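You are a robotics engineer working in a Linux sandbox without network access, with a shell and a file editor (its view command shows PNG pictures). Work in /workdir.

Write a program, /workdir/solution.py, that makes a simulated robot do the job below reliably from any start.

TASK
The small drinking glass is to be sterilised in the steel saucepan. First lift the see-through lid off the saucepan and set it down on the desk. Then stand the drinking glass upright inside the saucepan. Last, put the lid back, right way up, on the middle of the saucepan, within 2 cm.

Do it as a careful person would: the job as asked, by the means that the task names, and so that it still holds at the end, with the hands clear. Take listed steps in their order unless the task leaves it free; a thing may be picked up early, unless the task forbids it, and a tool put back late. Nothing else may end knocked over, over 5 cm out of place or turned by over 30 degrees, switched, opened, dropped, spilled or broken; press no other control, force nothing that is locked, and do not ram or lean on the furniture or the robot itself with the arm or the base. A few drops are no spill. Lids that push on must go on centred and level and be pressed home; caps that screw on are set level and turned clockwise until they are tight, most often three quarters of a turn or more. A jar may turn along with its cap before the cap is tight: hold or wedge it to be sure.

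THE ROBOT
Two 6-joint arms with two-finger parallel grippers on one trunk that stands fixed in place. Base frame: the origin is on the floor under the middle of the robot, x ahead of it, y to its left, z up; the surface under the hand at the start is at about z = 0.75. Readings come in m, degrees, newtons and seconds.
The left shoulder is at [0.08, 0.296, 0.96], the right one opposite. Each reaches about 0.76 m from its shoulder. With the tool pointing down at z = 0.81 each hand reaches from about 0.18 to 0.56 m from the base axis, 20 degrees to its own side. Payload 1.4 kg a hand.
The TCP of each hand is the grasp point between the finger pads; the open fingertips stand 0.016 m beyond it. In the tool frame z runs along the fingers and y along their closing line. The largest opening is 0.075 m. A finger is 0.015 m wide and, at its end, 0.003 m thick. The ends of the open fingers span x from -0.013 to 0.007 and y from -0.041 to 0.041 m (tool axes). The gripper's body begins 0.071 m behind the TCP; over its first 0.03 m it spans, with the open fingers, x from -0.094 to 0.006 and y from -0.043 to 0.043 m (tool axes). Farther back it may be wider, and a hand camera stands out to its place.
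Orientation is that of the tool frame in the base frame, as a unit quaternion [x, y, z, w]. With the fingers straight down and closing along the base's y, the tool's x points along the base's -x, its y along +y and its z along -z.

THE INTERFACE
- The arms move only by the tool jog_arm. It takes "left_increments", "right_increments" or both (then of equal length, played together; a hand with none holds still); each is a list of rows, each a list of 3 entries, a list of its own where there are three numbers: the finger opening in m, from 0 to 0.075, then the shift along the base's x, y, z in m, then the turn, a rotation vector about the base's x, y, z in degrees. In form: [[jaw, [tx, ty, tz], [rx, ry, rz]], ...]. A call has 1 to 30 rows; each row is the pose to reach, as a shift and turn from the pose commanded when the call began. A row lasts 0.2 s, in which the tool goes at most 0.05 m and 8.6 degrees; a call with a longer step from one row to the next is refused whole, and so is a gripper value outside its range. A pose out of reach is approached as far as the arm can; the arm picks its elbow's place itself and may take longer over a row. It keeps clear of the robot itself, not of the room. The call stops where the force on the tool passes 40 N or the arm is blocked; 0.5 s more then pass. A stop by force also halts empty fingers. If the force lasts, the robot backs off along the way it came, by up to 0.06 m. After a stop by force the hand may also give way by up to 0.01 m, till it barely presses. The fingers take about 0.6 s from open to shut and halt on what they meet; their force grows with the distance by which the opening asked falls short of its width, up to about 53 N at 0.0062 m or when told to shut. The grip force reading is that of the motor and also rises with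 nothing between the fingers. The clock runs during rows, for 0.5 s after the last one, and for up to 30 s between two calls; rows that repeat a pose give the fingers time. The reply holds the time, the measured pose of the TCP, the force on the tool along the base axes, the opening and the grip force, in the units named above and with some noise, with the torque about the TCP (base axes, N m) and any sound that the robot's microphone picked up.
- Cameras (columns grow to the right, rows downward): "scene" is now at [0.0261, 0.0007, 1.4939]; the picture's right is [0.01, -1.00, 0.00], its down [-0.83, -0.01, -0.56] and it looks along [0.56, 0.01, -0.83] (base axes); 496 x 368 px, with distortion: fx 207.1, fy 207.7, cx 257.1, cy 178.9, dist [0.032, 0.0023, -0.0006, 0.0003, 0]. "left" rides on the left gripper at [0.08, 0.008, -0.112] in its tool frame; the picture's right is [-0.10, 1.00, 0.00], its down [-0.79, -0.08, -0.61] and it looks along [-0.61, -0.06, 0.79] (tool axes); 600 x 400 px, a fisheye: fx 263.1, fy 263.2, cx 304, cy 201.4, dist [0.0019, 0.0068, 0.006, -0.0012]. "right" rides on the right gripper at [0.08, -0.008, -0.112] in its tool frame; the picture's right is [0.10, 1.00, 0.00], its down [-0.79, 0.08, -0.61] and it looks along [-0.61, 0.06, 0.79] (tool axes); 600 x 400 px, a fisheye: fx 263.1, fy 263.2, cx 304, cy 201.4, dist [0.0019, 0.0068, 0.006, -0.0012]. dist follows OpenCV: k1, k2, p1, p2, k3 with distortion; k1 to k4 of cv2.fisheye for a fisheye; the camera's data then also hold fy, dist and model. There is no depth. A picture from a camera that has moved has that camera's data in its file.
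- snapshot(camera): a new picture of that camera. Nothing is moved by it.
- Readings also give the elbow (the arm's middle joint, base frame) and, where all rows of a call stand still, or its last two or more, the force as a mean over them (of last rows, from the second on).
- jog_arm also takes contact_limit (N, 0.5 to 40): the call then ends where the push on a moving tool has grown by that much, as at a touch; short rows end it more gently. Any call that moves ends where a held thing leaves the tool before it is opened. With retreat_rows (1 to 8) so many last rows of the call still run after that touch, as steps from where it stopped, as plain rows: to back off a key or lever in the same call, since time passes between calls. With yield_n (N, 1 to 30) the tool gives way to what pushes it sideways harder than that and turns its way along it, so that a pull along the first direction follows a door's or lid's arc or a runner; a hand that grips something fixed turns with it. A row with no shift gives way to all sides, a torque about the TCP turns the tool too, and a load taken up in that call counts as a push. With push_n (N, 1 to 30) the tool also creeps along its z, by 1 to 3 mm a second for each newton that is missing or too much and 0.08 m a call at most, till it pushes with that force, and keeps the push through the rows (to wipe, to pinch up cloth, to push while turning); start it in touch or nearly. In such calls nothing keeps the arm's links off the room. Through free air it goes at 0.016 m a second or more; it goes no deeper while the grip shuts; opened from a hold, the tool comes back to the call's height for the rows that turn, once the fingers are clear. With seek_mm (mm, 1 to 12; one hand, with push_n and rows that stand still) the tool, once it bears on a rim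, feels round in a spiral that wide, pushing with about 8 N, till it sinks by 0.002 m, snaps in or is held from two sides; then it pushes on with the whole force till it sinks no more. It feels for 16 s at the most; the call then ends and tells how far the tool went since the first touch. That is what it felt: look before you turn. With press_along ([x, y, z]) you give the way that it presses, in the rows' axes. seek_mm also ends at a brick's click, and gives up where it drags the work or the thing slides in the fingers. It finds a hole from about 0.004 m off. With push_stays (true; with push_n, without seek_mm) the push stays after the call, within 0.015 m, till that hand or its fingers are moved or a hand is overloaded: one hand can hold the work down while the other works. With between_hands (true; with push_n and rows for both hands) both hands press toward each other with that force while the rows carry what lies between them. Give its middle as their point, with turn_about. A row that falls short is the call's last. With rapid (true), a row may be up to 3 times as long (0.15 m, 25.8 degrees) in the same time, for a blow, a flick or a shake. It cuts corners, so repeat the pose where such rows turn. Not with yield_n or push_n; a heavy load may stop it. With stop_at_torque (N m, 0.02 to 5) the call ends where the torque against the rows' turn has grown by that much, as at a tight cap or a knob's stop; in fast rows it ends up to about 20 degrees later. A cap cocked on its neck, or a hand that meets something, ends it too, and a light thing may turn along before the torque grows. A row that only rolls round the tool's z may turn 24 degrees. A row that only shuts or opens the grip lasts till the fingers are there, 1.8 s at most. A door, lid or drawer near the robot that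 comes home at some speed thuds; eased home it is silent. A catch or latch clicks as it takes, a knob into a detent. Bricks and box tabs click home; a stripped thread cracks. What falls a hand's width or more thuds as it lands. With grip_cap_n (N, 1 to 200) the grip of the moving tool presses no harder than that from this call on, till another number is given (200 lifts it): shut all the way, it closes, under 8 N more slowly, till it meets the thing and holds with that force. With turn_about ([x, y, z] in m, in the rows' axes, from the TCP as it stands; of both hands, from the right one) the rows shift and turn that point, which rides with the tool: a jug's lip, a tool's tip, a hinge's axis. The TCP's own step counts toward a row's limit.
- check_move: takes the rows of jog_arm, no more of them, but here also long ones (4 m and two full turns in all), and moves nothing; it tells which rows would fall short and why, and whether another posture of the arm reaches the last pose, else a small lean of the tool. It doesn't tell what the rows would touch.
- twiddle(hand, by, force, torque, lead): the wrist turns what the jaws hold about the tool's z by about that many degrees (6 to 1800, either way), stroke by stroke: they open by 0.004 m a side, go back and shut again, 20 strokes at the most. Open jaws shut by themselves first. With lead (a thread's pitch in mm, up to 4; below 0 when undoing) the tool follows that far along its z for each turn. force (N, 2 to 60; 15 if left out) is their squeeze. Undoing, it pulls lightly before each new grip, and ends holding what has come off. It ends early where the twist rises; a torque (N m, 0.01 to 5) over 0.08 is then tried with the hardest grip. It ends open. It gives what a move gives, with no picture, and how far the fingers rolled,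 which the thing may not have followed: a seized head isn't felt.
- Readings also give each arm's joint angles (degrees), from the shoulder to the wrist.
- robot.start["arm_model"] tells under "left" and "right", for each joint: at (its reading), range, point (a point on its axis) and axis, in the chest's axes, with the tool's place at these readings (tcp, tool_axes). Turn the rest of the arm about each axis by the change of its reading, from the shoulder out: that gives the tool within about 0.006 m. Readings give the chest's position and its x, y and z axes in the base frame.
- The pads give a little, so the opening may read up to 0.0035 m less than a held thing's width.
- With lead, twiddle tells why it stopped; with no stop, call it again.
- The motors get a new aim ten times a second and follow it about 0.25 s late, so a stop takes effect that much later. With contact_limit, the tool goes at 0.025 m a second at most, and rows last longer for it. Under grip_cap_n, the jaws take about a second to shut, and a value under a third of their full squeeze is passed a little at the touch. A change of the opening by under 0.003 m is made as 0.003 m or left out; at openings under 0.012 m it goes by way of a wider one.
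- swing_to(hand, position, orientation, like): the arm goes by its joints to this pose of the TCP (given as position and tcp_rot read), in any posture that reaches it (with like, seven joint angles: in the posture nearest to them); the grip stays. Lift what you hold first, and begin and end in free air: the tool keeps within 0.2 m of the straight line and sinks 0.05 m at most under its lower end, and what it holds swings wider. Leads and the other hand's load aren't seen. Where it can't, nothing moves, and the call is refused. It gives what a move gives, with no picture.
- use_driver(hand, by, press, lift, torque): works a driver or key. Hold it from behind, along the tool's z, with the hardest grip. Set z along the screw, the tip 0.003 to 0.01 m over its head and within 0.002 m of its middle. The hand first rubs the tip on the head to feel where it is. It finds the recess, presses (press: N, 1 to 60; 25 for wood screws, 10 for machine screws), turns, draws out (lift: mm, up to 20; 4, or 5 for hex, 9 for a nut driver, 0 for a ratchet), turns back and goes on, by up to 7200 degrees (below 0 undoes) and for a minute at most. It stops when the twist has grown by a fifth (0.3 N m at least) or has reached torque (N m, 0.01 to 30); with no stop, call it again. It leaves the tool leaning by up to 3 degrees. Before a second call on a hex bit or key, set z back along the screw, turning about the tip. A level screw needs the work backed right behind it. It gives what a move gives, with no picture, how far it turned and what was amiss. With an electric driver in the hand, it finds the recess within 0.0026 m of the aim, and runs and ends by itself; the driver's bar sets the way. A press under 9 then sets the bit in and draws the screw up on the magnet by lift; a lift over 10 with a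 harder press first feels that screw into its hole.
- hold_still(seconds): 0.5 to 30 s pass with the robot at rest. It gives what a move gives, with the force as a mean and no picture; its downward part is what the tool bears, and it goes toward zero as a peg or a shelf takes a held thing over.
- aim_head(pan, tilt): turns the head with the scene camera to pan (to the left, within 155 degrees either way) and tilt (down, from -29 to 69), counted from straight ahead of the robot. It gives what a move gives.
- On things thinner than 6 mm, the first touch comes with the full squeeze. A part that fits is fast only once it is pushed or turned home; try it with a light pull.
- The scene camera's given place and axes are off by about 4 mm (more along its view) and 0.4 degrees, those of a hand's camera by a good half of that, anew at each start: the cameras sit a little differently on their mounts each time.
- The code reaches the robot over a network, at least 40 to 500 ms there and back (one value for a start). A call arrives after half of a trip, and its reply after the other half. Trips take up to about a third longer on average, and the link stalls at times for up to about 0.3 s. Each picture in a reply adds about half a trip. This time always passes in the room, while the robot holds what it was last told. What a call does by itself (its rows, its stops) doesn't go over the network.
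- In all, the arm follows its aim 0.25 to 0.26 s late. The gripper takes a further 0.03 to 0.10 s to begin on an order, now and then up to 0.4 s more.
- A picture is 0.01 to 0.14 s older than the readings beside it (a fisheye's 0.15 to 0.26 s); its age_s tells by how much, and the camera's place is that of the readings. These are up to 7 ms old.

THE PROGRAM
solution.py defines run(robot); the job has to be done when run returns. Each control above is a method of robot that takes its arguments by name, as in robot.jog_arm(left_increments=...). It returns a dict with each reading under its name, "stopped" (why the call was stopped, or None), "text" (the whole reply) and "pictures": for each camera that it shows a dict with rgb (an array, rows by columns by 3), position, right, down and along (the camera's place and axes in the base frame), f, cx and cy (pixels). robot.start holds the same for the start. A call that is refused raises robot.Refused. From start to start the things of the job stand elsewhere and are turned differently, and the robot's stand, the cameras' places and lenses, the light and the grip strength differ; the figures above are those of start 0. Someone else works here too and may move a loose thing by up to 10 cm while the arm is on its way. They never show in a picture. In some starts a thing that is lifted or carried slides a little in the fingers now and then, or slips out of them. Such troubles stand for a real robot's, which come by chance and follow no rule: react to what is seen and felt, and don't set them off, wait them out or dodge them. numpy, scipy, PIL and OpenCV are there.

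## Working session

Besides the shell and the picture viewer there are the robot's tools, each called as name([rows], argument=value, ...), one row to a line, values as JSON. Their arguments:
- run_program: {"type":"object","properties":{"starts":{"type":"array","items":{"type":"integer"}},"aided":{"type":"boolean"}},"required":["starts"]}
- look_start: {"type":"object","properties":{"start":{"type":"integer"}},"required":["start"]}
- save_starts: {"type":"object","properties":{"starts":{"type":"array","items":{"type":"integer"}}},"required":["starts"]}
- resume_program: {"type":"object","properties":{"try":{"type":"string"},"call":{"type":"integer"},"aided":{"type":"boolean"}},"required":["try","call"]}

Start 0 reads:
time_s: 0.0
left_position: [0.3126, 0.2416, 1.0301]
left_tcp_rot: [0.0, 1.0, 0.003, -0.001]
left_contact_force: [0.0, 0.9, -0.3]
left_torque: [0.02, -0.03, -0.02]
left_gripper_width: 0.075
left_gripper_force: 0.1
left_joint angles: [11.3, 7.7, 0.0, 84.9, 87.6, 90.3, 11.3]
left_elbow: [0.1139, 0.2891, 1.2221]
right_position: [0.2607, -0.0836, 1.0043]
right_tcp_rot: [-0.001, 1.0, 0.0, 0.003]
right_contact_force: [0.4, -0.4, -0.9]
right_torque: [-0.03, 0.01, 0.0]
right_gripper_width: 0.075
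right_gripper_force: 0.0
right_joint angles: [41.6, 11.9, 0.0, 85.8, 82.0, 90.2, 41.5]
right_elbow: [0.1159, -0.2498, 1.218]
chest position: [-0.0001, -0.0001, 0.9599]
chest axes: [[1.0, 0.0, 0.0], [0.0, 1.0, 0.0], [0.0, 0.0, 1.0]]
head pan, tilt: [0.6, 55.6]
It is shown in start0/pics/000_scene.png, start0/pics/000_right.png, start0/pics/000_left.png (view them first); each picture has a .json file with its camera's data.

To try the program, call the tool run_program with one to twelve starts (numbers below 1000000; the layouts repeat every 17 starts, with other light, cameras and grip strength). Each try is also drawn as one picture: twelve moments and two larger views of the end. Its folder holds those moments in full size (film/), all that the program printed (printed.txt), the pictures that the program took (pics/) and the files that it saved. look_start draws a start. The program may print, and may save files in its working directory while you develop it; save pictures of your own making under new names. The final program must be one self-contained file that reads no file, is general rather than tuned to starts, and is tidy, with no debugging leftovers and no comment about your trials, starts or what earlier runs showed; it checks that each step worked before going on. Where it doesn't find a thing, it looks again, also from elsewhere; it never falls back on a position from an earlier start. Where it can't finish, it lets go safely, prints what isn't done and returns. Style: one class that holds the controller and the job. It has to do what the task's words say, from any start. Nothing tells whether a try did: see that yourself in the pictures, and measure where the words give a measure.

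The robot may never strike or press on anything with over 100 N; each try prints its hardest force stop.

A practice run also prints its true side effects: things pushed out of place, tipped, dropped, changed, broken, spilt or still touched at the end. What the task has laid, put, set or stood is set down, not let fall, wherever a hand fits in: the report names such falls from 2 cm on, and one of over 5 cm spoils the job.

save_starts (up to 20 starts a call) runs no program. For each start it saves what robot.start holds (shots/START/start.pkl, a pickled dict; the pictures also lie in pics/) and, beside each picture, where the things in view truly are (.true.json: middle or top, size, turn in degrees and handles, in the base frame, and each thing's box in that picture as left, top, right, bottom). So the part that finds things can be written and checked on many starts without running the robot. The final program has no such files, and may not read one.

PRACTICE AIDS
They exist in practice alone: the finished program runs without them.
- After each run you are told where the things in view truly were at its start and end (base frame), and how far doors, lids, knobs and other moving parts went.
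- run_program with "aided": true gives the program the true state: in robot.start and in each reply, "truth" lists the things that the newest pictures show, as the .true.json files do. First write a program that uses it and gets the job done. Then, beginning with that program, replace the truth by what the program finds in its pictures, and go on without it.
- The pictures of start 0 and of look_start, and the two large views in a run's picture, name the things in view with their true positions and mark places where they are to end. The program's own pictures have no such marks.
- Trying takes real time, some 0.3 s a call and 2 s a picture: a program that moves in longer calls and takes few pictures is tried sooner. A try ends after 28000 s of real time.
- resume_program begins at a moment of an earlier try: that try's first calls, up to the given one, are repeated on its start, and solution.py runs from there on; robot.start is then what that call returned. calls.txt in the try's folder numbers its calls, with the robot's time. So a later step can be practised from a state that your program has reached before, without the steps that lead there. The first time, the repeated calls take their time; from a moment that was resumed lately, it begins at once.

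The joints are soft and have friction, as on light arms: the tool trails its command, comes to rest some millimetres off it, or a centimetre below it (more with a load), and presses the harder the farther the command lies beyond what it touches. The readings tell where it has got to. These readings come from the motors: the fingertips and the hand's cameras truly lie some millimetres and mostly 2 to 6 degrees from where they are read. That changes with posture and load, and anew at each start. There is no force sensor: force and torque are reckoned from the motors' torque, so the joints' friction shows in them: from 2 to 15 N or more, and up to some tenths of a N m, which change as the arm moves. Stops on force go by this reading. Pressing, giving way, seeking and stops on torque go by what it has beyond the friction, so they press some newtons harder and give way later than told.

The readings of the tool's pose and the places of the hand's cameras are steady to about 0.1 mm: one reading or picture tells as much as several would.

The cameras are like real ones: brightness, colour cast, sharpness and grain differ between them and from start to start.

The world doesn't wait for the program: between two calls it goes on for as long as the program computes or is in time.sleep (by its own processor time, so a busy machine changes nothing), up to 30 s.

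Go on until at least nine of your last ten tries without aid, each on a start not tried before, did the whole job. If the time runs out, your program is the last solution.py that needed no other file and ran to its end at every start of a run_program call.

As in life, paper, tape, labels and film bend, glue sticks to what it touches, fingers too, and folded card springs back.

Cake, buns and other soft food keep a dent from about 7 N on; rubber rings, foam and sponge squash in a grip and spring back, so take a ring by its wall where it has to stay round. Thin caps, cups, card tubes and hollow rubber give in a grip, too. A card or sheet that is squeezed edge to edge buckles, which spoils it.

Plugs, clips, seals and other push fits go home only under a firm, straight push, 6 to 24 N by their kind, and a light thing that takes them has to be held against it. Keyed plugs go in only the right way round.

```bash
cd /workdir && ls -laR . | head -50 && cat start0/pics/*.json; nproc; free -g; python3 -c "import cv2, numpy, scipy; print(cv2.__version__, numpy.__version__, scipy.__version__)"; pip list 2>/dev/null
```

```text
.:
total 16
drwxr-xr-x  4 agent agent 4096 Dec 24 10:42 .
drwxr-xr-x 22 root  root  4096 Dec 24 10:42 ..
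drwxr-xr-x  2 agent agent 4096 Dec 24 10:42 pics
drwxr-xr-x  3 agent agent 4096 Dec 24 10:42 start0

./pics:
total 8
drwxr-xr-x 2 agent agent 4096 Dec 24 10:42 .
drwxr-xr-x 4 agent agent 4096 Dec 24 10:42 ..

./start0:
total 12
drwxr-xr-x 3 agent agent 4096 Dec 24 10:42 .
drwxr-xr-x 4 agent agent 4096 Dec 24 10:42 ..
drwxr-xr-x 2 agent agent 4096 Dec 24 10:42 pics

./start0/pics:
total 784
drwxr-xr-x 2 agent agent   4096 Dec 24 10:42 .
drwxr-xr-x 3 agent agent   4096 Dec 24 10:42 ..
-rw-r--r-- 1 agent agent    272 Jan  1  1970 000_left.json
-rw-r--r-- 1 agent agent 286942 Jan  1  1970 000_left.png
-rw-r--r-- 1 agent agent    274 Jan  1  1970 000_right.json
-rw-r--r-- 1 agent agent 261914 Jan  1  1970 000_right.png
-rw-r--r-- 1 agent agent    271 Jan  1  1970 000_scene.json
-rw-r--r-- 1 agent agent 226597 Jan  1  1970 000_scene.png
{"position": [0.2329, 0.2489, 1.1426], "right": [0.099, 0.995, 0.0061], "down": [0.7884, -0.0822, 0.6096], "along": [0.6071, -0.0556, -0.7927], "f": 263.1, "cx": 304.0, "cy": 201.4, "fy": 263.2, "dist": [0.0019, 0.0068, 0.006, -0.0012], "model": "fisheye", "age_s": 0.171}{"position": [0.1805, -0.0912, 1.1156], "right": [-0.0981, 0.9951, 0.0017], "down": [0.7842, 0.0763, 0.6158], "along": [0.6127, 0.0618, -0.7879], "f": 263.1, "cx": 304.0, "cy": 201.4, "fy": 263.2, "dist": [0.0019, 0.0068, 0.006, -0.0012], "model": "fisheye", "age_s": 0.223}{"position": [0.0261, 0.0007, 1.4939], "right": [0.0097, -1.0, 0.0], "down": [-0.8251, -0.008, -0.5649], "along": [0.5649, 0.0055, -0.8252], "f": 207.1, "cx": 257.1, "cy": 178.9, "fy": 207.7, "dist": [0.032, 0.0023, -0.0006, 0.0003, 0], "model": "radial", "age_s": 0.019}2
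               total        used        free      shared  buff/cache   available
Mem:               3           0           3           0           0           3
Swap:              0           0           0
4.12.0 2.3.5 1.16.1
```

View /workdir/start0/pics/000_scene.png

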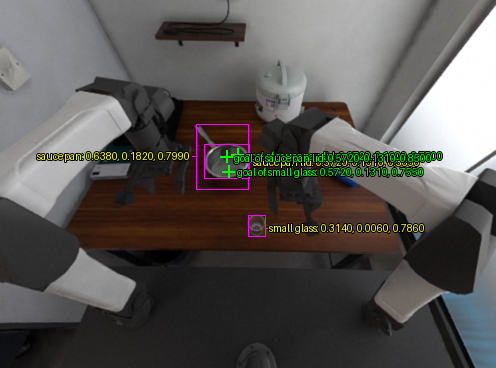

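View /workdir/start0/pics/000_right.png

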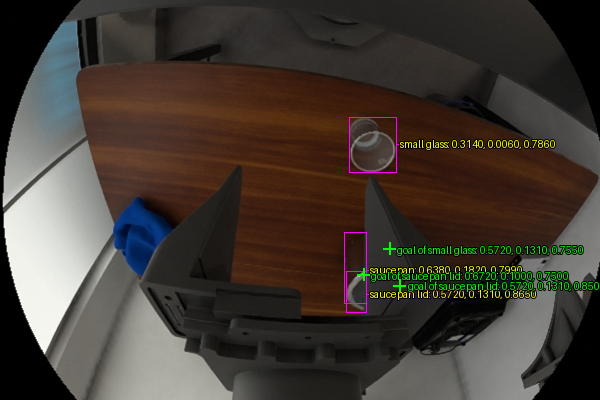

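View /workdir/start0/pics/000_left.png

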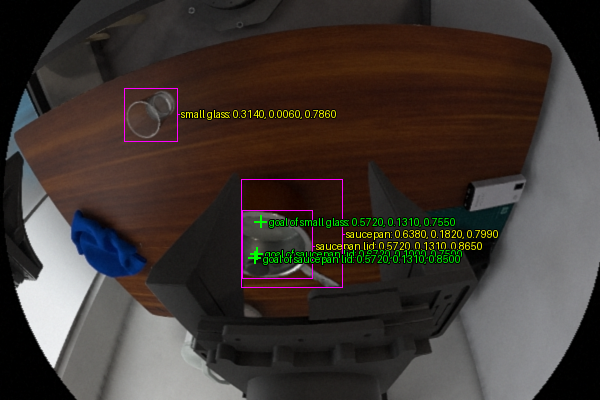

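save_starts(starts=[0,1,2,3,4,5,6,7,8,9,10,11,12,13,14,15,16])

```text
shots/0: start.pkl, pics/000_scene.true.json, pics/000_right.true.json, pics/000_left.true.json
shots/1: start.pkl, pics/000_scene.true.json, pics/000_right.true.json, pics/000_left.true.json
shots/2: start.pkl, pics/000_scene.true.json, pics/000_right.true.json, pics/000_left.true.json
shots/3: start.pkl, pics/000_scene.true.json, pics/000_right.true.json, pics/000_left.true.json
shots/4: start.pkl, pics/000_scene.true.json, pics/000_right.true.json, pics/000_left.true.json
shots/5: start.pkl, pics/000_scene.true.json, pics/000_right.true.json, pics/000_left.true.json
shots/6: start.pkl, pics/000_scene.true.json, pics/000_right.true.json, pics/000_left.true.json
shots/7: start.pkl, pics/000_scene.true.json, pics/000_right.true.json, pics/000_left.true.json
shots/8: start.pkl, pics/000_scene.true.json, pics/000_right.true.json, pics/000_left.true.json
shots/9: start.pkl, pics/000_scene.true.json, pics/000_right.true.json, pics/000_left.true.json
shots/10: start.pkl, pics/000_scene.true.json, pics/000_right.true.json, pics/000_left.true.json
shots/11: start.pkl, pics/000_scene.true.json, pics/000_right.true.json, pics/000_left.true.json
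shots/12: start.pkl, pics/000_scene.true.json, pics/000_right.true.json, pics/000_left.true.json
shots/13: start.pkl, pics/000_scene.true.json, pics/000_right.true.json, pics/000_left.true.json
shots/14: start.pkl, pics/000_scene.true.json, pics/000_right.true.json, pics/000_left.true.json
shots/15: start.pkl, pics/000_scene.true.json, pics/000_right.true.json, pics/000_left.true.json
shots/16: start.pkl, pics/000_scene.true.json, pics/000_right.true.json, pics/000_left.true.json
```

```bash
cd /workdir && ls shots/0 shots/0/pics; cat shots/0/pics/000_scene.true.json; echo; python3 -c "
import pickle, numpy as np
s=pickle.load(open('shots/0/start.pkl','rb'))
for k,v in s.items():
    if k=='pictures':
        for c,p in v.items(): print(c,{a:(b if a!='rgb' else b.shape) for a,b in p.items()})
    else: print(k,':',v)
"
```

```text
shots/0:
pics
start.pkl

shots/0/pics:
000_left.json
000_left.png
000_left.true.json
000_right.json
000_right.png
000_right.true.json
000_scene.json
000_scene.png
000_scene.true.json
{"time_s": 0.0, "things": [{"name": "saucepan lid", "centre": [0.572, 0.131, 0.865], "size": [0.18, 0.18, 0.058], "yaw": 38.0, "tilt": 0, "foot_top_z": [0.836, 0.895], "handles": [[0.572, 0.131, 0.888]], "box": [204, 144, 249, 178]}, {"name": "repair desk", "top": [0.672, 0.1, 0.75], "size": [1.16, 0.82], "yaw": -90.0}, {"name": "small glass", "centre": [0.314, 0.006, 0.786], "size": [0.058, 0.057, 0.072], "yaw": -21.0, "tilt": 0, "foot_top_z": [0.75, 0.822], "box": [248, 215, 265, 236]}, {"name": "saucepan", "top": [0.572, 0.131, 0.755], "size": [0.122, 0.122], "yaw": 38.0}, {"name": "saucepan", "centre": [0.638, 0.182, 0.799], "size": [0.344, 0.178, 0.097], "yaw": 38.0, "tilt": 0, "foot_top_z": [0.75, 0.847], "handles": [[0.724, 0.25, 0.835]], "box": [196, 124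, 248, 189]}]}
stopped : None
text : time_s: 0.0
left_position: [0.3126, 0.2416, 1.0301]
left_tcp_rot: [0.0, 1.0, 0.003, -0.001]
left_contact_force: [0.0, 0.9, -0.3]
left_torque: [0.02, -0.03, -0.02]
left_gripper_width: 0.075
left_gripper_force: 0.1
left_joint angles: [11.3, 7.7, 0.0, 84.9, 87.6, 90.3, 11.3]
left_elbow: [0.1139, 0.2891, 1.2221]
right_position: [0.2607, -0.0836, 1.0043]
right_tcp_rot: [-0.001, 1.0, 0.0, 0.003]
right_contact_force: [0.4, -0.4, -0.9]
right_torque: [-0.03, 0.01, 0.0]
right_gripper_width: 0.075
right_gripper_force: 0.0
right_joint angles: [41.6, 11.9, 0.0, 85.8, 82.0, 90.2, 41.5]
right_elbow: [0.1159, -0.2498, 1.218]
chest position: [-0.0001, -0.0001, 0.9599]
chest axes: [[1.0, 0.0, 0.0], [0.0, 1.0, 0.0], [0.0, 0.0, 1.0]]
head pan, tilt: [0.6, 55.6]
time_s : 0.0
left_position : [0.3126, 0.2416, 1.0301]
left_tcp_rot : [0.0, 1.0, 0.003, -0.001]
left_contact_force : [0.0, 0.9, -0.3]
left_torque : [0.02, -0.03, -0.02]
left_gripper_width : 0.075
left_gripper_force : 0.1
left_joint angles : [11.3, 7.7, 0.0, 84.9, 87.6, 90.3, 11.3]
left_elbow : [0.1139, 0.2891, 1.2221]
right_position : [0.2607, -0.0836, 1.0043]
right_tcp_rot : [-0.001, 1.0, 0.0, 0.003]
right_contact_force : [0.4, -0.4, -0.9]
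right_torque : [-0.03, 0.01, 0.0]
right_gripper_width : 0.075
right_gripper_force : 0.0
right_joint angles : [41.6, 11.9, 0.0, 85.8, 82.0, 90.2, 41.5]
right_elbow : [0.1159, -0.2498, 1.218]
chest position : [-0.0001, -0.0001, 0.9599]
chest axes : [[1.0, 0.0, 0.0], [0.0, 1.0, 0.0], [0.0, 0.0, 1.0]]
head pan, tilt : [0.6, 55.6]
scene {'position': array([2.6100e-02, 7.0000e-04, 1.4939e+00]), 'right': array([ 0.0097, -1.    ,  0.    ]), 'down': array([-0.8251, -0.008 , -0.5649]), 'along': array([ 0.5649,  0.0055, -0.8252]), 'f': 207.1, 'cx': 257.1, 'cy': 178.9, 'fy': 207.7, 'dist': array([ 0.032 ,  0.0023, -0.0006,  0.0003,  0.    ]), 'model': 'radial', 'age_s': 0.019, 'rgb': (368, 496, 3)}
right {'position': array([ 0.1805, -0.0912,  1.1156]), 'right': array([-0.0981,  0.9951,  0.0017]), 'down': array([0.7842, 0.0763, 0.6158]), 'along': array([ 0.6127,  0.0618, -0.7879]), 'f': 263.1, 'cx': 304.0, 'cy': 201.4, 'fy': 263.2, 'dist': array([ 0.0019,  0.0068,  0.006 , -0.0012]), 'model': 'fisheye', 'age_s': 0.223, 'rgb': (400, 600, 3)}
left {'position': array([0.2329, 0.2489, 1.1426]), 'right': array([0.099 , 0.995 , 0.0061]), 'down': array([ 0.7884, -0.0822,  0.6096]), 'along': array([ 0.6071, -0.0556, -0.7927]), 'f': 263.1, 'cx': 304.0, 'cy': 201.4, 'fy': 263.2, 'dist': array([ 0.0019,  0.0068,  0.006 , -0.0012]), 'model': 'fisheye', 'age_s': 0.171, 'rgb': (400, 600, 3)}
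arm_model : {'left': {'at': [11.31, 7.73, 0.0, 84.86, 87.55, 90.27, 11.31], 'range': [[-148.0, 173.0], [-88.0, 118.0], [0.0, 0.0], [2.0, 175.0], [-88.0, 88.0], [2.0, 178.0], [-118.0, 118.0]], 'point': [[0.06, 0.3, -0.0409], [0.0796, 0.2961, 0.0], [0.0796, 0.2961, 0.0], [0.1144, 0.2891, 0.2616], [0.3571, 0.2406, 0.3105], [0.3956, 0.2329, 0.2364], [0.3568, 0.2408, 0.2012]], 'axis': [[0.0, 0.0, -1.0], [0.1961, 0.9806, 0.0], [0.0, 0.0, 0.0], [0.1961, 0.9806, 0.0], [0.1961, 0.9806, 0.0], [0.9806, -0.1961, -0.0025], [0.0015, -0.0052, 1.0]], 'slides': [False, False, False, False, False, False, False], 'tcp': [0.3127, 0.2415, 0.0702], 'tool_axes': [[-1.0, 0.0, 0.0015], [0.0, 1.0, 0.0052], [-0.0015, 0.0052, -1.0]]}, 'right': {'at': [41.61, 11.94, 0.0, 85.78, 82.0, 90.18, 41.49], 'range': [[-148.0, 173.0], [-88.0, 118.0], [0.0, 0.0], [2.0, 175.0], [-88.0, 88.0], [2.0, 178.0], [-118.0, 118.0]], 'point': [[0.06, -0.3, -0.0409], [0.0749, -0.2867, 0.0], [0.0749, -0.2867, 0.0], [0.1158, -0.2504, 0.2583], [0.3033, -0.0838, 0.2848], [0.3332, -0.0574, 0.211], [0.3038, -0.0836, 0.1755]], 'axis': [[0.0, 0.0, 1.0], [-0.664, 0.7477, 0.0], [0.0, 0.0, 0.0], [-0.664, 0.7477, 0.0], [-0.664, 0.7477, 0.0], [-0.7477, -0.664, -0.0048], [0.0056, 0.0008, -1.0]], 'slides': [False, False, False, False, False, False, False], 'tcp': [0.2606, -0.0836, 0.0443], 'tool_axes': [[-1.0, -0.002, -0.0056], [-0.002, 1.0, 0.0008], [0.0056, 0.0008, -1.0]]}}
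```

```bash
cd /workdir && python3 -c "
import json,pickle
for i in range(17):
    t=json.load(open(f'shots/{i}/pics/000_scene.true.json'))
    s=pickle.load(open(f'shots/{i}/start.pkl','rb'))
    print(i, s['left_position'], s['right_position'], s['pictures']['scene']['position'])
    print('   ',t)
"
```

```text
0 [0.3126, 0.2416, 1.0301] [0.2607, -0.0836, 1.0043] [2.6100e-02 7.0000e-04 1.4939e+00]
    {'time_s': 0.0, 'things': [{'name': 'saucepan lid', 'centre': [0.572, 0.131, 0.865], 'size': [0.18, 0.18, 0.058], 'yaw': 38.0, 'tilt': 0, 'foot_top_z': [0.836, 0.895], 'handles': [[0.572, 0.131, 0.888]], 'box': [204, 144, 249, 178]}, {'name': 'repair desk', 'top': [0.672, 0.1, 0.75], 'size': [1.16, 0.82], 'yaw': -90.0}, {'name': 'small glass', 'centre': [0.314, 0.006, 0.786], 'size': [0.058, 0.057, 0.072], 'yaw': -21.0, 'tilt': 0, 'foot_top_z': [0.75, 0.822], 'box': [248, 215, 265, 236]}, {'name': 'saucepan', 'top': [0.572, 0.131, 0.755], 'size': [0.122, 0.122], 'yaw': 38.0}, {'name': 'saucepan', 'centre': [0.638, 0.182, 0.799], 'size': [0.344, 0.178, 0.097], 'yaw': 38.0, 'tilt': 0, 'foot_top_z': [0.75, 0.847], 'handles': [[0.724, 0.25, 0.835]], 'box': [196, 124, 248, 189]}]}
1 [0.3008, 0.1439, 0.9929] [0.3128, -0.1158, 0.9932] [ 0.032  -0.0159  1.5039]
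    {'time_s': 0.0, 'things': [{'name': 'saucepan lid', 'centre': [0.512, 0.025, 0.865], 'size': [0.18, 0.18, 0.058], 'yaw': -92.0, 'tilt': 0, 'foot_top_z': [0.836, 0.895], 'handles': [[0.512, 0.025, 0.888]], 'box': [197, 186, 246, 226]}, {'name': 'small glass', 'centre': [0.345, -0.14, 0.786], 'size': [0.058, 0.057, 0.072], 'yaw': -126.0, 'tilt': 0, 'foot_top_z': [0.75, 0.822], 'box': [267, 232, 283, 255]}, {'name': 'saucepan', 'top': [0.512, 0.025, 0.755], 'size': [0.122, 0.122], 'yaw': -92.0}, {'name': 'saucepan', 'centre': [0.509, -0.058, 0.799], 'size': [0.344, 0.178, 0.097], 'yaw': -92.0, 'tilt': 0, 'foot_top_z': [0.75, 0.847], 'handles': [[0.504, -0.167, 0.835]], 'box': [200, 190, 263, 237]}, {'name': 'microfibre cloth', 'centre': [0.596, -0.38, 0.772], 'corners': [[0.708, -0.46, 0.757], [0.664, -0.261, 0.755], [0.463, -0.381, 0.771], [0.554, -0.477, 0.781]], 'top_z': 0.815, 'own_corners': [[0.626, -0.292, 0.753], [0.708, -0.46, 0.757], [0.566, -0.461, 0.759], [0.538, -0.3, 0.753]], 'lies_open': 0.38, 'box': [286, 168, 337, 212]}]}
2 [0.2861, 0.1704, 1.004] [0.2645, -0.0708, 1.0044] [ 0.017  -0.0173  1.4866]
    {'time_s': 0.0, 'things': [{'name': 'saucepan lid', 'centre': [0.41, 0.146, 0.865], 'size': [0.18, 0.18, 0.058], 'yaw': 2.0, 'tilt': 0, 'foot_top_z': [0.836, 0.895], 'handles': [[0.41, 0.146, 0.888]], 'box': [155, 158, 208, 205]}, {'name': 'repair desk', 'top': [0.622, 0.1, 0.75], 'size': [1.16, 0.82], 'yaw': -90.0}, {'name': 'small glass', 'centre': [0.407, -0.082, 0.786], 'size': [0.058, 0.057, 0.072], 'yaw': 46.0, 'tilt': 0, 'foot_top_z': [0.75, 0.822], 'box': [239, 165, 255, 183]}, {'name': 'saucepan', 'top': [0.41, 0.146, 0.755], 'size': [0.122, 0.122], 'yaw': 2.0}, {'name': 'saucepan', 'centre': [0.493, 0.15, 0.799], 'size': [0.344, 0.178, 0.097], 'yaw':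 2.0, 'tilt': 0, 'foot_top_z': [0.75, 0.847], 'handles': [[0.602, 0.154, 0.835]], 'box': [159, 125, 212, 212]}]}
3 [0.2299, 0.4952, 1.0027] [0.2591, -0.0877, 1.0037] [ 0.0152 -0.0093  1.4835]
    {'time_s': 0.0, 'things': [{'name': 'saucepan lid', 'centre': [0.528, 0.174, 0.865], 'size': [0.18, 0.18, 0.058], 'yaw': -142.0, 'tilt': 0, 'foot_top_z': [0.836, 0.895], 'handles': [[0.528, 0.174, 0.888]], 'box': [155, 113, 209, 156]}, {'name': 'repair desk', 'top': [0.622, 0.1, 0.75], 'size': [1.16, 0.82], 'yaw': -90.0}, {'name': 'small glass', 'centre': [0.265, -0.179, 0.786], 'size': [0.058, 0.057, 0.072], 'yaw': 110.0, 'tilt': 0, 'foot_top_z': [0.75, 0.822], 'box': [288, 185, 308, 206]}, {'name': 'saucepan', 'top': [0.528, 0.174, 0.755], 'size': [0.122, 0.122], 'yaw': -142.0}, {'name': 'saucepan', 'centre': [0.463, 0.122, 0.799], 'size': [0.344, 0.178, 0.097], 'yaw': -142.0, 'tilt': 0, 'foot_top_z': [0.75, 0.847], 'handles': [[0.377, 0.054, 0.835]], 'box': [160, 117, 236, 182]}, {'name': 'power bank', 'centre': [0.516, 0.63, 0.762], 'size': [0.153, 0.066, 0.024], 'yaw': -85.0, 'tilt': 0, 'foot_top_z': [0.75, 0.774], 'box': [30, 152, 84, 178]}]}
4 [0.2906, 0.1616, 1.0042] [0.258, -0.0902, 1.0039] [ 0.0187 -0.007   1.4863]
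    {'time_s': 0.0, 'things': [{'name': 'saucepan lid', 'centre': [0.564, 0.11, 0.865], 'size': [0.18, 0.18, 0.058], 'yaw': 136.0, 'tilt': 0, 'foot_top_z': [0.836, 0.895], 'handles': [[0.564, 0.11, 0.888]], 'box': [175, 107, 231, 152]}, {'name': 'repair desk', 'top': [0.672, 0.1, 0.75], 'size': [1.16, 0.82], 'yaw': -90.0}, {'name': 'small glass', 'centre': [0.272, -0.077, 0.786], 'size': [0.058, 0.057, 0.072], 'yaw': 69.0, 'tilt': 0, 'foot_top_z': [0.75, 0.822], 'box': [263, 201, 284, 227]}, {'name': 'saucepan', 'top': [0.564, 0.11, 0.755], 'size': [0.122, 0.122], 'yaw': 136.0}, {'name': 'saucepan', 'centre': [0.504, 0.168, 0.799], 'size': [0.344, 0.178, 0.097], 'yaw': 136.0, 'tilt': 0, 'foot_top_z': [0.75, 0.847], 'handles': [[0.425, 0.243, 0.835]], 'box': [137, 110, 232, 187]}]}
5 [0.287, 0.1718, 1.0321] [0.2694, -0.0384, 1.004] [ 0.0173 -0.0161  1.4866]
    {'time_s': 0.0, 'things': [{'name': 'saucepan lid', 'centre': [0.609, 0.135, 0.865], 'size': [0.18, 0.18, 0.058], 'yaw': -84.0, 'tilt': 0, 'foot_top_z': [0.836, 0.895], 'handles': [[0.609, 0.135, 0.888]], 'box': [163, 121, 208, 156]}, {'name': 'repair desk', 'top': [0.672, 0.1, 0.75], 'size': [1.16, 0.82], 'yaw': -90.0}, {'name': 'small glass', 'centre': [0.42, -0.023, 0.786], 'size': [0.058, 0.057, 0.072], 'yaw': 123.0, 'tilt': 0, 'foot_top_z': [0.75, 0.822], 'box': [226, 172, 240, 184]}, {'name': 'saucepan', 'top': [0.609, 0.135, 0.755], 'size': [0.122, 0.122], 'yaw': -84.0}, {'name': 'saucepan', 'centre': [0.617, 0.052, 0.799], 'size': [0.344, 0.178, 0.097], 'yaw': -84.0, 'tilt': 0, 'foot_top_z': [0.75, 0.847], 'handles': [[0.628, -0.057, 0.835]], 'box': [167, 125, 218, 167]}]}
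6 [0.2807, 0.1817, 1.003] [0.2636, -0.0678, 1.0034] [ 0.0289 -0.0106  1.4981]
    {'time_s': 0.0, 'things': [{'name': 'saucepan lid', 'centre': [0.547, 0.162, 0.865], 'size': [0.18, 0.18, 0.058], 'yaw': 1.0, 'tilt': 0, 'foot_top_z': [0.836, 0.895], 'handles': [[0.547, 0.162, 0.888]], 'box': [169, 164, 217, 204]}, {'name': 'repair desk', 'top': [0.722, 0.1, 0.75], 'size': [1.16, 0.82], 'yaw': -90.0}, {'name': 'small glass', 'centre': [0.389, -0.078, 0.786], 'size': [0.058, 0.057, 0.072], 'yaw': 69.0, 'tilt': 0, 'foot_top_z': [0.75, 0.822], 'box': [255, 214, 271, 230]}, {'name': 'saucepan', 'top': [0.547, 0.162, 0.755], 'size': [0.122, 0.122], 'yaw': 1.0}, {'name': 'saucepan', 'centre': [0.63, 0.163, 0.799], 'size': [0.344, 0.178, 0.097], 'yaw': 1.0, 'tilt': 0, 'foot_top_z': [0.75, 0.847], 'handles': [[0.74, 0.164, 0.835]], 'box': [173, 136, 219, 215]}]}
7 [0.3055, 0.1296, 0.9926] [0.3152, -0.1083, 0.9927] [0.0122 0.0033 1.4806]
    {'time_s': 0.0, 'things': [{'name': 'saucepan lid', 'centre': [0.41, 0.062, 0.865], 'size': [0.18, 0.18, 0.058], 'yaw': 112.0, 'tilt': 0, 'foot_top_z': [0.836, 0.895], 'handles': [[0.41, 0.062, 0.888]], 'box': [224, 129, 271, 169]}, {'name': 'repair desk', 'top': [0.622, 0.1, 0.75], 'size': [1.16, 0.82], 'yaw': -90.0}, {'name': 'small glass', 'centre': [0.28, -0.12, 0.786], 'size': [0.058, 0.057, 0.072], 'yaw': 151.0, 'tilt': 0, 'foot_top_z': [0.75, 0.822], 'box': [286, 177, 302, 196]}, {'name': 'saucepan', 'top': [0.41, 0.062, 0.755], 'size': [0.122, 0.122], 'yaw': 111.0}, {'name': 'saucepan', 'centre': [0.379, 0.139, 0.799], 'size': [0.344, 0.178, 0.097], 'yaw': 111.0, 'tilt': 0, 'foot_top_z': [0.75, 0.847], 'handles': [[0.339, 0.241, 0.835]], 'box': [181, 133, 269, 177]}, {'name': 'microfibre cloth', 'centre': [0.596, -0.38, 0.772], 'corners':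 [[0.708, -0.46, 0.757], [0.664, -0.26, 0.755], [0.463, -0.381, 0.771], [0.554, -0.477, 0.781]], 'top_z': 0.815, 'own_corners': [[0.626, -0.292, 0.753], [0.708, -0.46, 0.757], [0.566, -0.46, 0.759], [0.538, -0.3, 0.753]], 'lies_open': 0.38, 'box': [325, 106, 375, 156]}]}
8 [0.3282, 0.2215, 0.9922] [0.2691, -0.0494, 0.9919] [2.6100e-02 1.0000e-03 1.4939e+00]
    {'time_s': 0.0, 'things': [{'name': 'saucepan lid', 'centre': [0.535, 0.19, 0.865], 'size': [0.18, 0.18, 0.058], 'yaw': 96.0, 'tilt': 0, 'foot_top_z': [0.836, 0.895], 'handles': [[0.535, 0.19, 0.888]], 'box': [190, 148, 235, 183]}, {'name': 'small glass', 'centre': [0.508, -0.112, 0.786], 'size': [0.058, 0.057, 0.072], 'yaw': 144.0, 'tilt': 0, 'foot_top_z': [0.75, 0.822]}, {'name': 'saucepan', 'top': [0.535, 0.19, 0.755], 'size': [0.122, 0.122], 'yaw': 96.0}, {'name': 'saucepan', 'centre': [0.526, 0.273, 0.799], 'size': [0.344, 0.178, 0.097], 'yaw': 96.0, 'tilt': 0, 'foot_top_z': [0.75, 0.847], 'handles': [[0.514, 0.381, 0.835]], 'box': [147, 151, 235, 193]}]}
9 [0.2982, 0.1513, 0.9919] [0.3153, -0.11, 0.9929] [0.0157 0.0071 1.4836]
    {'time_s': 0.0, 'things': [{'name': 'saucepan lid', 'centre': [0.484, 0.005, 0.865], 'size': [0.18, 0.18, 0.058], 'yaw': -90.0, 'tilt': 0, 'foot_top_z': [0.836, 0.895], 'handles': [[0.484, 0.005, 0.888]], 'box': [244, 112, 298, 159]}, {'name': 'repair desk', 'top': [0.672, 0.05, 0.75], 'size': [1.16, 0.82], 'yaw': -90.0}, {'name': 'small glass', 'centre': [0.299, -0.098, 0.786], 'size': [0.058, 0.057, 0.072], 'yaw': -68.0, 'tilt': 0, 'foot_top_z': [0.75, 0.822], 'box': [291, 185, 312, 210]}, {'name': 'saucepan', 'top': [0.484, 0.005, 0.755], 'size': [0.122, 0.122], 'yaw': -90.0}, {'name': 'saucepan', 'centre': [0.484, -0.078, 0.799], 'size': [0.344, 0.178, 0.097], 'yaw': -90.0, 'tilt':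 0, 'foot_top_z': [0.75, 0.847], 'handles': [[0.483, -0.188, 0.835]], 'box': [246, 116, 329, 171]}]}
10 [0.2667, 0.0616, 1.0044] [0.2308, -0.1446, 1.0343] [0.031  0.0083 1.5008]
    {'time_s': 0.0, 'things': [{'name': 'saucepan lid', 'centre': [0.604, -0.087, 0.865], 'size': [0.18, 0.18, 0.058], 'yaw': 103.0, 'tilt': 0, 'foot_top_z': [0.836, 0.895], 'handles': [[0.604, -0.087, 0.888]], 'box': [274, 160, 315, 192]}, {'name': 'repair desk', 'top': [0.672, 0.05, 0.75], 'size': [1.16, 0.82], 'yaw': -90.0}, {'name': 'small glass', 'centre': [0.328, -0.09, 0.786], 'size': [0.058, 0.057, 0.072], 'yaw': -104.0, 'tilt': 0, 'foot_top_z': [0.75, 0.822], 'box': [287, 231, 304, 252]}, {'name': 'saucepan', 'top': [0.604, -0.087, 0.755], 'size': [0.122, 0.122], 'yaw': 103.0}, {'name': 'saucepan', 'centre': [0.585, -0.006, 0.799], 'size': [0.344, 0.178, 0.097], 'yaw': 103.0, 'tilt': 0, 'foot_top_z': [0.75, 0.847], 'handles': [[0.56, 0.1, 0.835]], 'box': [235, 164, 313, 203]}]}
11 [0.3009, 0.1443, 1.0041] [0.3097, -0.1242, 1.0037] [ 0.0221 -0.0293  1.4962]
    {'time_s': 0.0, 'things': [{'name': 'saucepan lid', 'centre': [0.669, 0.02, 0.865], 'size': [0.18, 0.18, 0.058], 'yaw': 137.0, 'tilt': 0, 'foot_top_z': [0.836, 0.895], 'handles': [[0.669, 0.02, 0.888]], 'box': [165, 145, 208, 178]}, {'name': 'repair desk', 'top': [0.722, 0.05, 0.75], 'size': [1.16, 0.82], 'yaw': -90.0}, {'name': 'small glass', 'centre': [0.359, -0.164, 0.786], 'size': [0.058, 0.057, 0.072], 'yaw': -148.0, 'tilt': 0, 'foot_top_z': [0.75, 0.822], 'box': [248, 201, 263, 221]}, {'name': 'saucepan', 'centre': [0.608, 0.076, 0.799], 'size': [0.344, 0.178, 0.097], 'yaw': 137.0, 'tilt': 0, 'foot_top_z': [0.75, 0.847], 'handles': [[0.527, 0.15, 0.835]], 'box': [150, 148, 211, 214]}]}
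12 [0.2588, 0.0843, 1.004] [0.286, -0.1721, 1.004] [0.0297 0.0065 1.4986]
    {'time_s': 0.0, 'things': [{'name': 'saucepan lid', 'centre': [0.587, -0.06, 0.865], 'size': [0.18, 0.18, 0.058], 'yaw': 80.0, 'tilt': 0, 'foot_top_z': [0.836, 0.895], 'handles': [[0.587, -0.06, 0.888]], 'box': [264, 150, 318, 192]}, {'name': 'repair desk', 'top': [0.672, 0.05, 0.75], 'size': [1.16, 0.82], 'yaw': -90.0}, {'name': 'small glass', 'centre': [0.418, -0.169, 0.786], 'size': [0.058, 0.057, 0.072], 'yaw': -145.0, 'tilt': 0, 'foot_top_z': [0.75, 0.822], 'box': [315, 211, 333, 237]}, {'name': 'saucepan', 'top': [0.587, -0.06, 0.755], 'size': [0.122, 0.122], 'yaw': 80.0}, {'name': 'saucepan', 'centre': [0.601, 0.022, 0.799], 'size': [0.344, 0.178, 0.097], 'yaw': 80.0, 'tilt': 0, 'foot_top_z': [0.75, 0.847], 'handles': [[0.619, 0.13, 0.835]], 'box': [241, 155, 315, 206]}]}
13 [0.327, 0.2213, 1.0034] [0.2668, -0.061, 1.0036] [ 0.0249 -0.0178  1.495 ]
    {'time_s': 0.0, 'things': [{'name': 'saucepan lid', 'centre': [0.608, 0.106, 0.865], 'size': [0.18, 0.18, 0.058], 'yaw': -95.0, 'tilt': 0, 'foot_top_z': [0.836, 0.895], 'handles': [[0.608, 0.106, 0.888]], 'box': [163, 145, 212, 183]}, {'name': 'repair desk', 'top': [0.672, 0.15, 0.75], 'size': [1.16, 0.82], 'yaw': -90.0}, {'name': 'small glass', 'centre': [0.384, -0.006, 0.786], 'size': [0.058, 0.057, 0.072], 'yaw': 110.0, 'tilt': 0, 'foot_top_z': [0.75, 0.822], 'box': [219, 204, 237, 226]}, {'name': 'saucepan', 'top': [0.608, 0.106, 0.755], 'size': [0.122, 0.122], 'yaw': -95.0}, {'name': 'saucepan', 'centre': [0.601, 0.023, 0.799], 'size': [0.344, 0.178, 0.097], 'yaw': -95.0, 'tilt': 0, 'foot_top_z': [0.75, 0.847], 'handles': [[0.591, -0.086, 0.835]], 'box': [167, 149, 231, 194]}]}
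14 [0.2947, 0.261, 1.003] [0.2692, -0.0494, 1.004] [0.0238 0.0024 1.4911]
    {'time_s': 0.0, 'things': [{'name': 'saucepan lid', 'centre': [0.515, 0.215, 0.865], 'size': [0.18, 0.18, 0.058], 'yaw': -40.0, 'tilt': 0, 'foot_top_z': [0.836, 0.895], 'handles': [[0.515, 0.215, 0.888]], 'box': [176, 136, 227, 177]}, {'name': 'small glass', 'centre': [0.406, -0.169, 0.786], 'size': [0.058, 0.057, 0.072], 'yaw': 160.0, 'tilt': 0, 'foot_top_z': [0.75, 0.822], 'box': [301, 181, 319, 203]}, {'name': 'saucepan', 'top': [0.515, 0.215, 0.755], 'size': [0.122, 0.122], 'yaw': -40.0}, {'name': 'saucepan', 'centre': [0.579, 0.161, 0.799], 'size': [0.344, 0.178, 0.097], 'yaw': -40.0, 'tilt': 0, 'foot_top_z': [0.75, 0.847], 'handles': [[0.662, 0.091, 0.835]], 'box': [179, 123, 244, 189]}]}
15 [0.2853, 0.175, 0.9921] [0.2607, -0.0821, 0.9926] [ 0.0226 -0.0095  1.4905]
    {'time_s': 0.0, 'things': [{'name': 'saucepan lid', 'centre': [0.497, 0.11, 0.865], 'size': [0.18, 0.18, 0.058], 'yaw': 154.0, 'tilt': 0, 'foot_top_z': [0.836, 0.895], 'handles': [[0.497, 0.11, 0.888]], 'box': [175, 141, 227, 190]}, {'name': 'small glass', 'centre': [0.44, -0.166, 0.786], 'size': [0.058, 0.057, 0.072], 'yaw': 81.0, 'tilt': 0, 'foot_top_z': [0.75, 0.822]}, {'name': 'saucepan', 'top': [0.497, 0.11, 0.755], 'size': [0.122, 0.122], 'yaw': 154.0}, {'name': 'saucepan', 'centre': [0.422, 0.147, 0.799], 'size': [0.344, 0.178, 0.097], 'yaw': 154.0, 'tilt': 0, 'foot_top_z': [0.75, 0.847], 'handles': [[0.324, 0.195, 0.835]], 'box': [152, 146, 228, 244]}]}
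16 [0.3138, 0.11, 0.993] [0.2972, -0.1527, 1.0269] [0.0284 0.0069 1.497 ]
    {'time_s': 0.0, 'things': [{'name': 'saucepan lid', 'centre': [0.498, 0.04, 0.865], 'size': [0.18, 0.18, 0.058], 'yaw': -172.0, 'tilt': 0, 'foot_top_z': [0.836, 0.895], 'handles': [[0.498, 0.04, 0.888]], 'box': [239, 166, 282, 204]}, {'name': 'repair desk', 'top': [0.672, 0.05, 0.75], 'size': [1.16, 0.82], 'yaw': -90.0}, {'name': 'small glass', 'centre': [0.453, -0.27, 0.786], 'size': [0.058, 0.057, 0.072], 'yaw': -49.0, 'tilt': 0, 'foot_top_z': [0.75, 0.822], 'box': [328, 198, 341, 216]}, {'name': 'saucepan', 'top': [0.498, 0.04, 0.755], 'size': [0.122, 0.122], 'yaw': -172.0}, {'name': 'saucepan', 'centre': [0.416, 0.028, 0.799], 'size': [0.344, 0.178, 0.097], 'yaw': -172.0, 'tilt': 0, 'foot_top_z': [0.75, 0.847], 'handles': [[0.308, 0.011, 0.835]], 'box': [239, 170, 279, 251]}]}
```

```bash
cd /workdir && mkdir -p dev && python3 -c "
import cv2, numpy as np, pickle
ims=[]
for i in range(17):
    s=pickle.load(open(f'shots/{i}/start.pkl','rb'))
    im=s['pictures']['scene']['rgb'][:,:,::-1].copy()
    print(i,im.shape,s['pictures']['scene']['f'],s['head pan, tilt'], s['pictures']['left']['rgb'].shape, s['pictures']['left']['f'])
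    im=cv2.resize(im,(496,368))
    cv2.putText(im,str(i),(5,20),0,0.7,(0,255,255),2)
    ims.append(im)
ims.append(ims[0]*0)
cv2.imwrite('dev/m1.png',np.vstack([np.hstack(ims[r*3:r*3+3]) for r in range(3)]))
cv2.imwrite('dev/m2.png',np.vstack([np.hstack(ims[9+r*3:9+r*3+3]) for r in range(3)]))
"
```

```text
0 (368, 496, 3) 207.1 [0.6, 55.6] (400, 600, 3) 263.1
1 (368, 496, 3) 211.0 [-11.5, 48.0] (400, 600, 3) 263.1
2 (368, 496, 3) 206.9 [-15.4, 61.7] (400, 600, 3) 263.1
3 (368, 496, 3) 226.3 [-8.6, 64.4] (400, 600, 3) 263.1
4 (368, 496, 3) 256.2 [-6.2, 61.9] (400, 600, 3) 263.1
5 (368, 496, 3) 199.1 [-14.3, 61.7] (400, 600, 3) 263.1
6 (368, 496, 3) 218.9 [-8.1, 52.3] (400, 600, 3) 263.1
7 (368, 496, 3) 191.9 [3.2, 67.2] (400, 600, 3) 263.1
8 (368, 496, 3) 201.0 [0.8, 55.6] (400, 600, 3) 263.1
9 (368, 496, 3) 245.1 [6.6, 64.3] (400, 600, 3) 263.1
10 (368, 496, 3) 198.0 [6.2, 50.3] (400, 600, 3) 263.1
11 (368, 496, 3) 201.3 [-23.3, 53.7] (400, 600, 3) 263.1
12 (368, 496, 3) 252.2 [5.0, 51.9] (400, 600, 3) 263.1
13 (368, 496, 3) 221.6 [-14.1, 54.7] (400, 600, 3) 263.1
14 (368, 496, 3) 226.8 [2.0, 57.8] (400, 600, 3) 263.1
15 (368, 496, 3) 253.1 [-7.9, 58.3] (400, 600, 3) 263.1
16 (368, 496, 3) 201.3 [5.3, 53.1] (400, 600, 3) 263.1
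```

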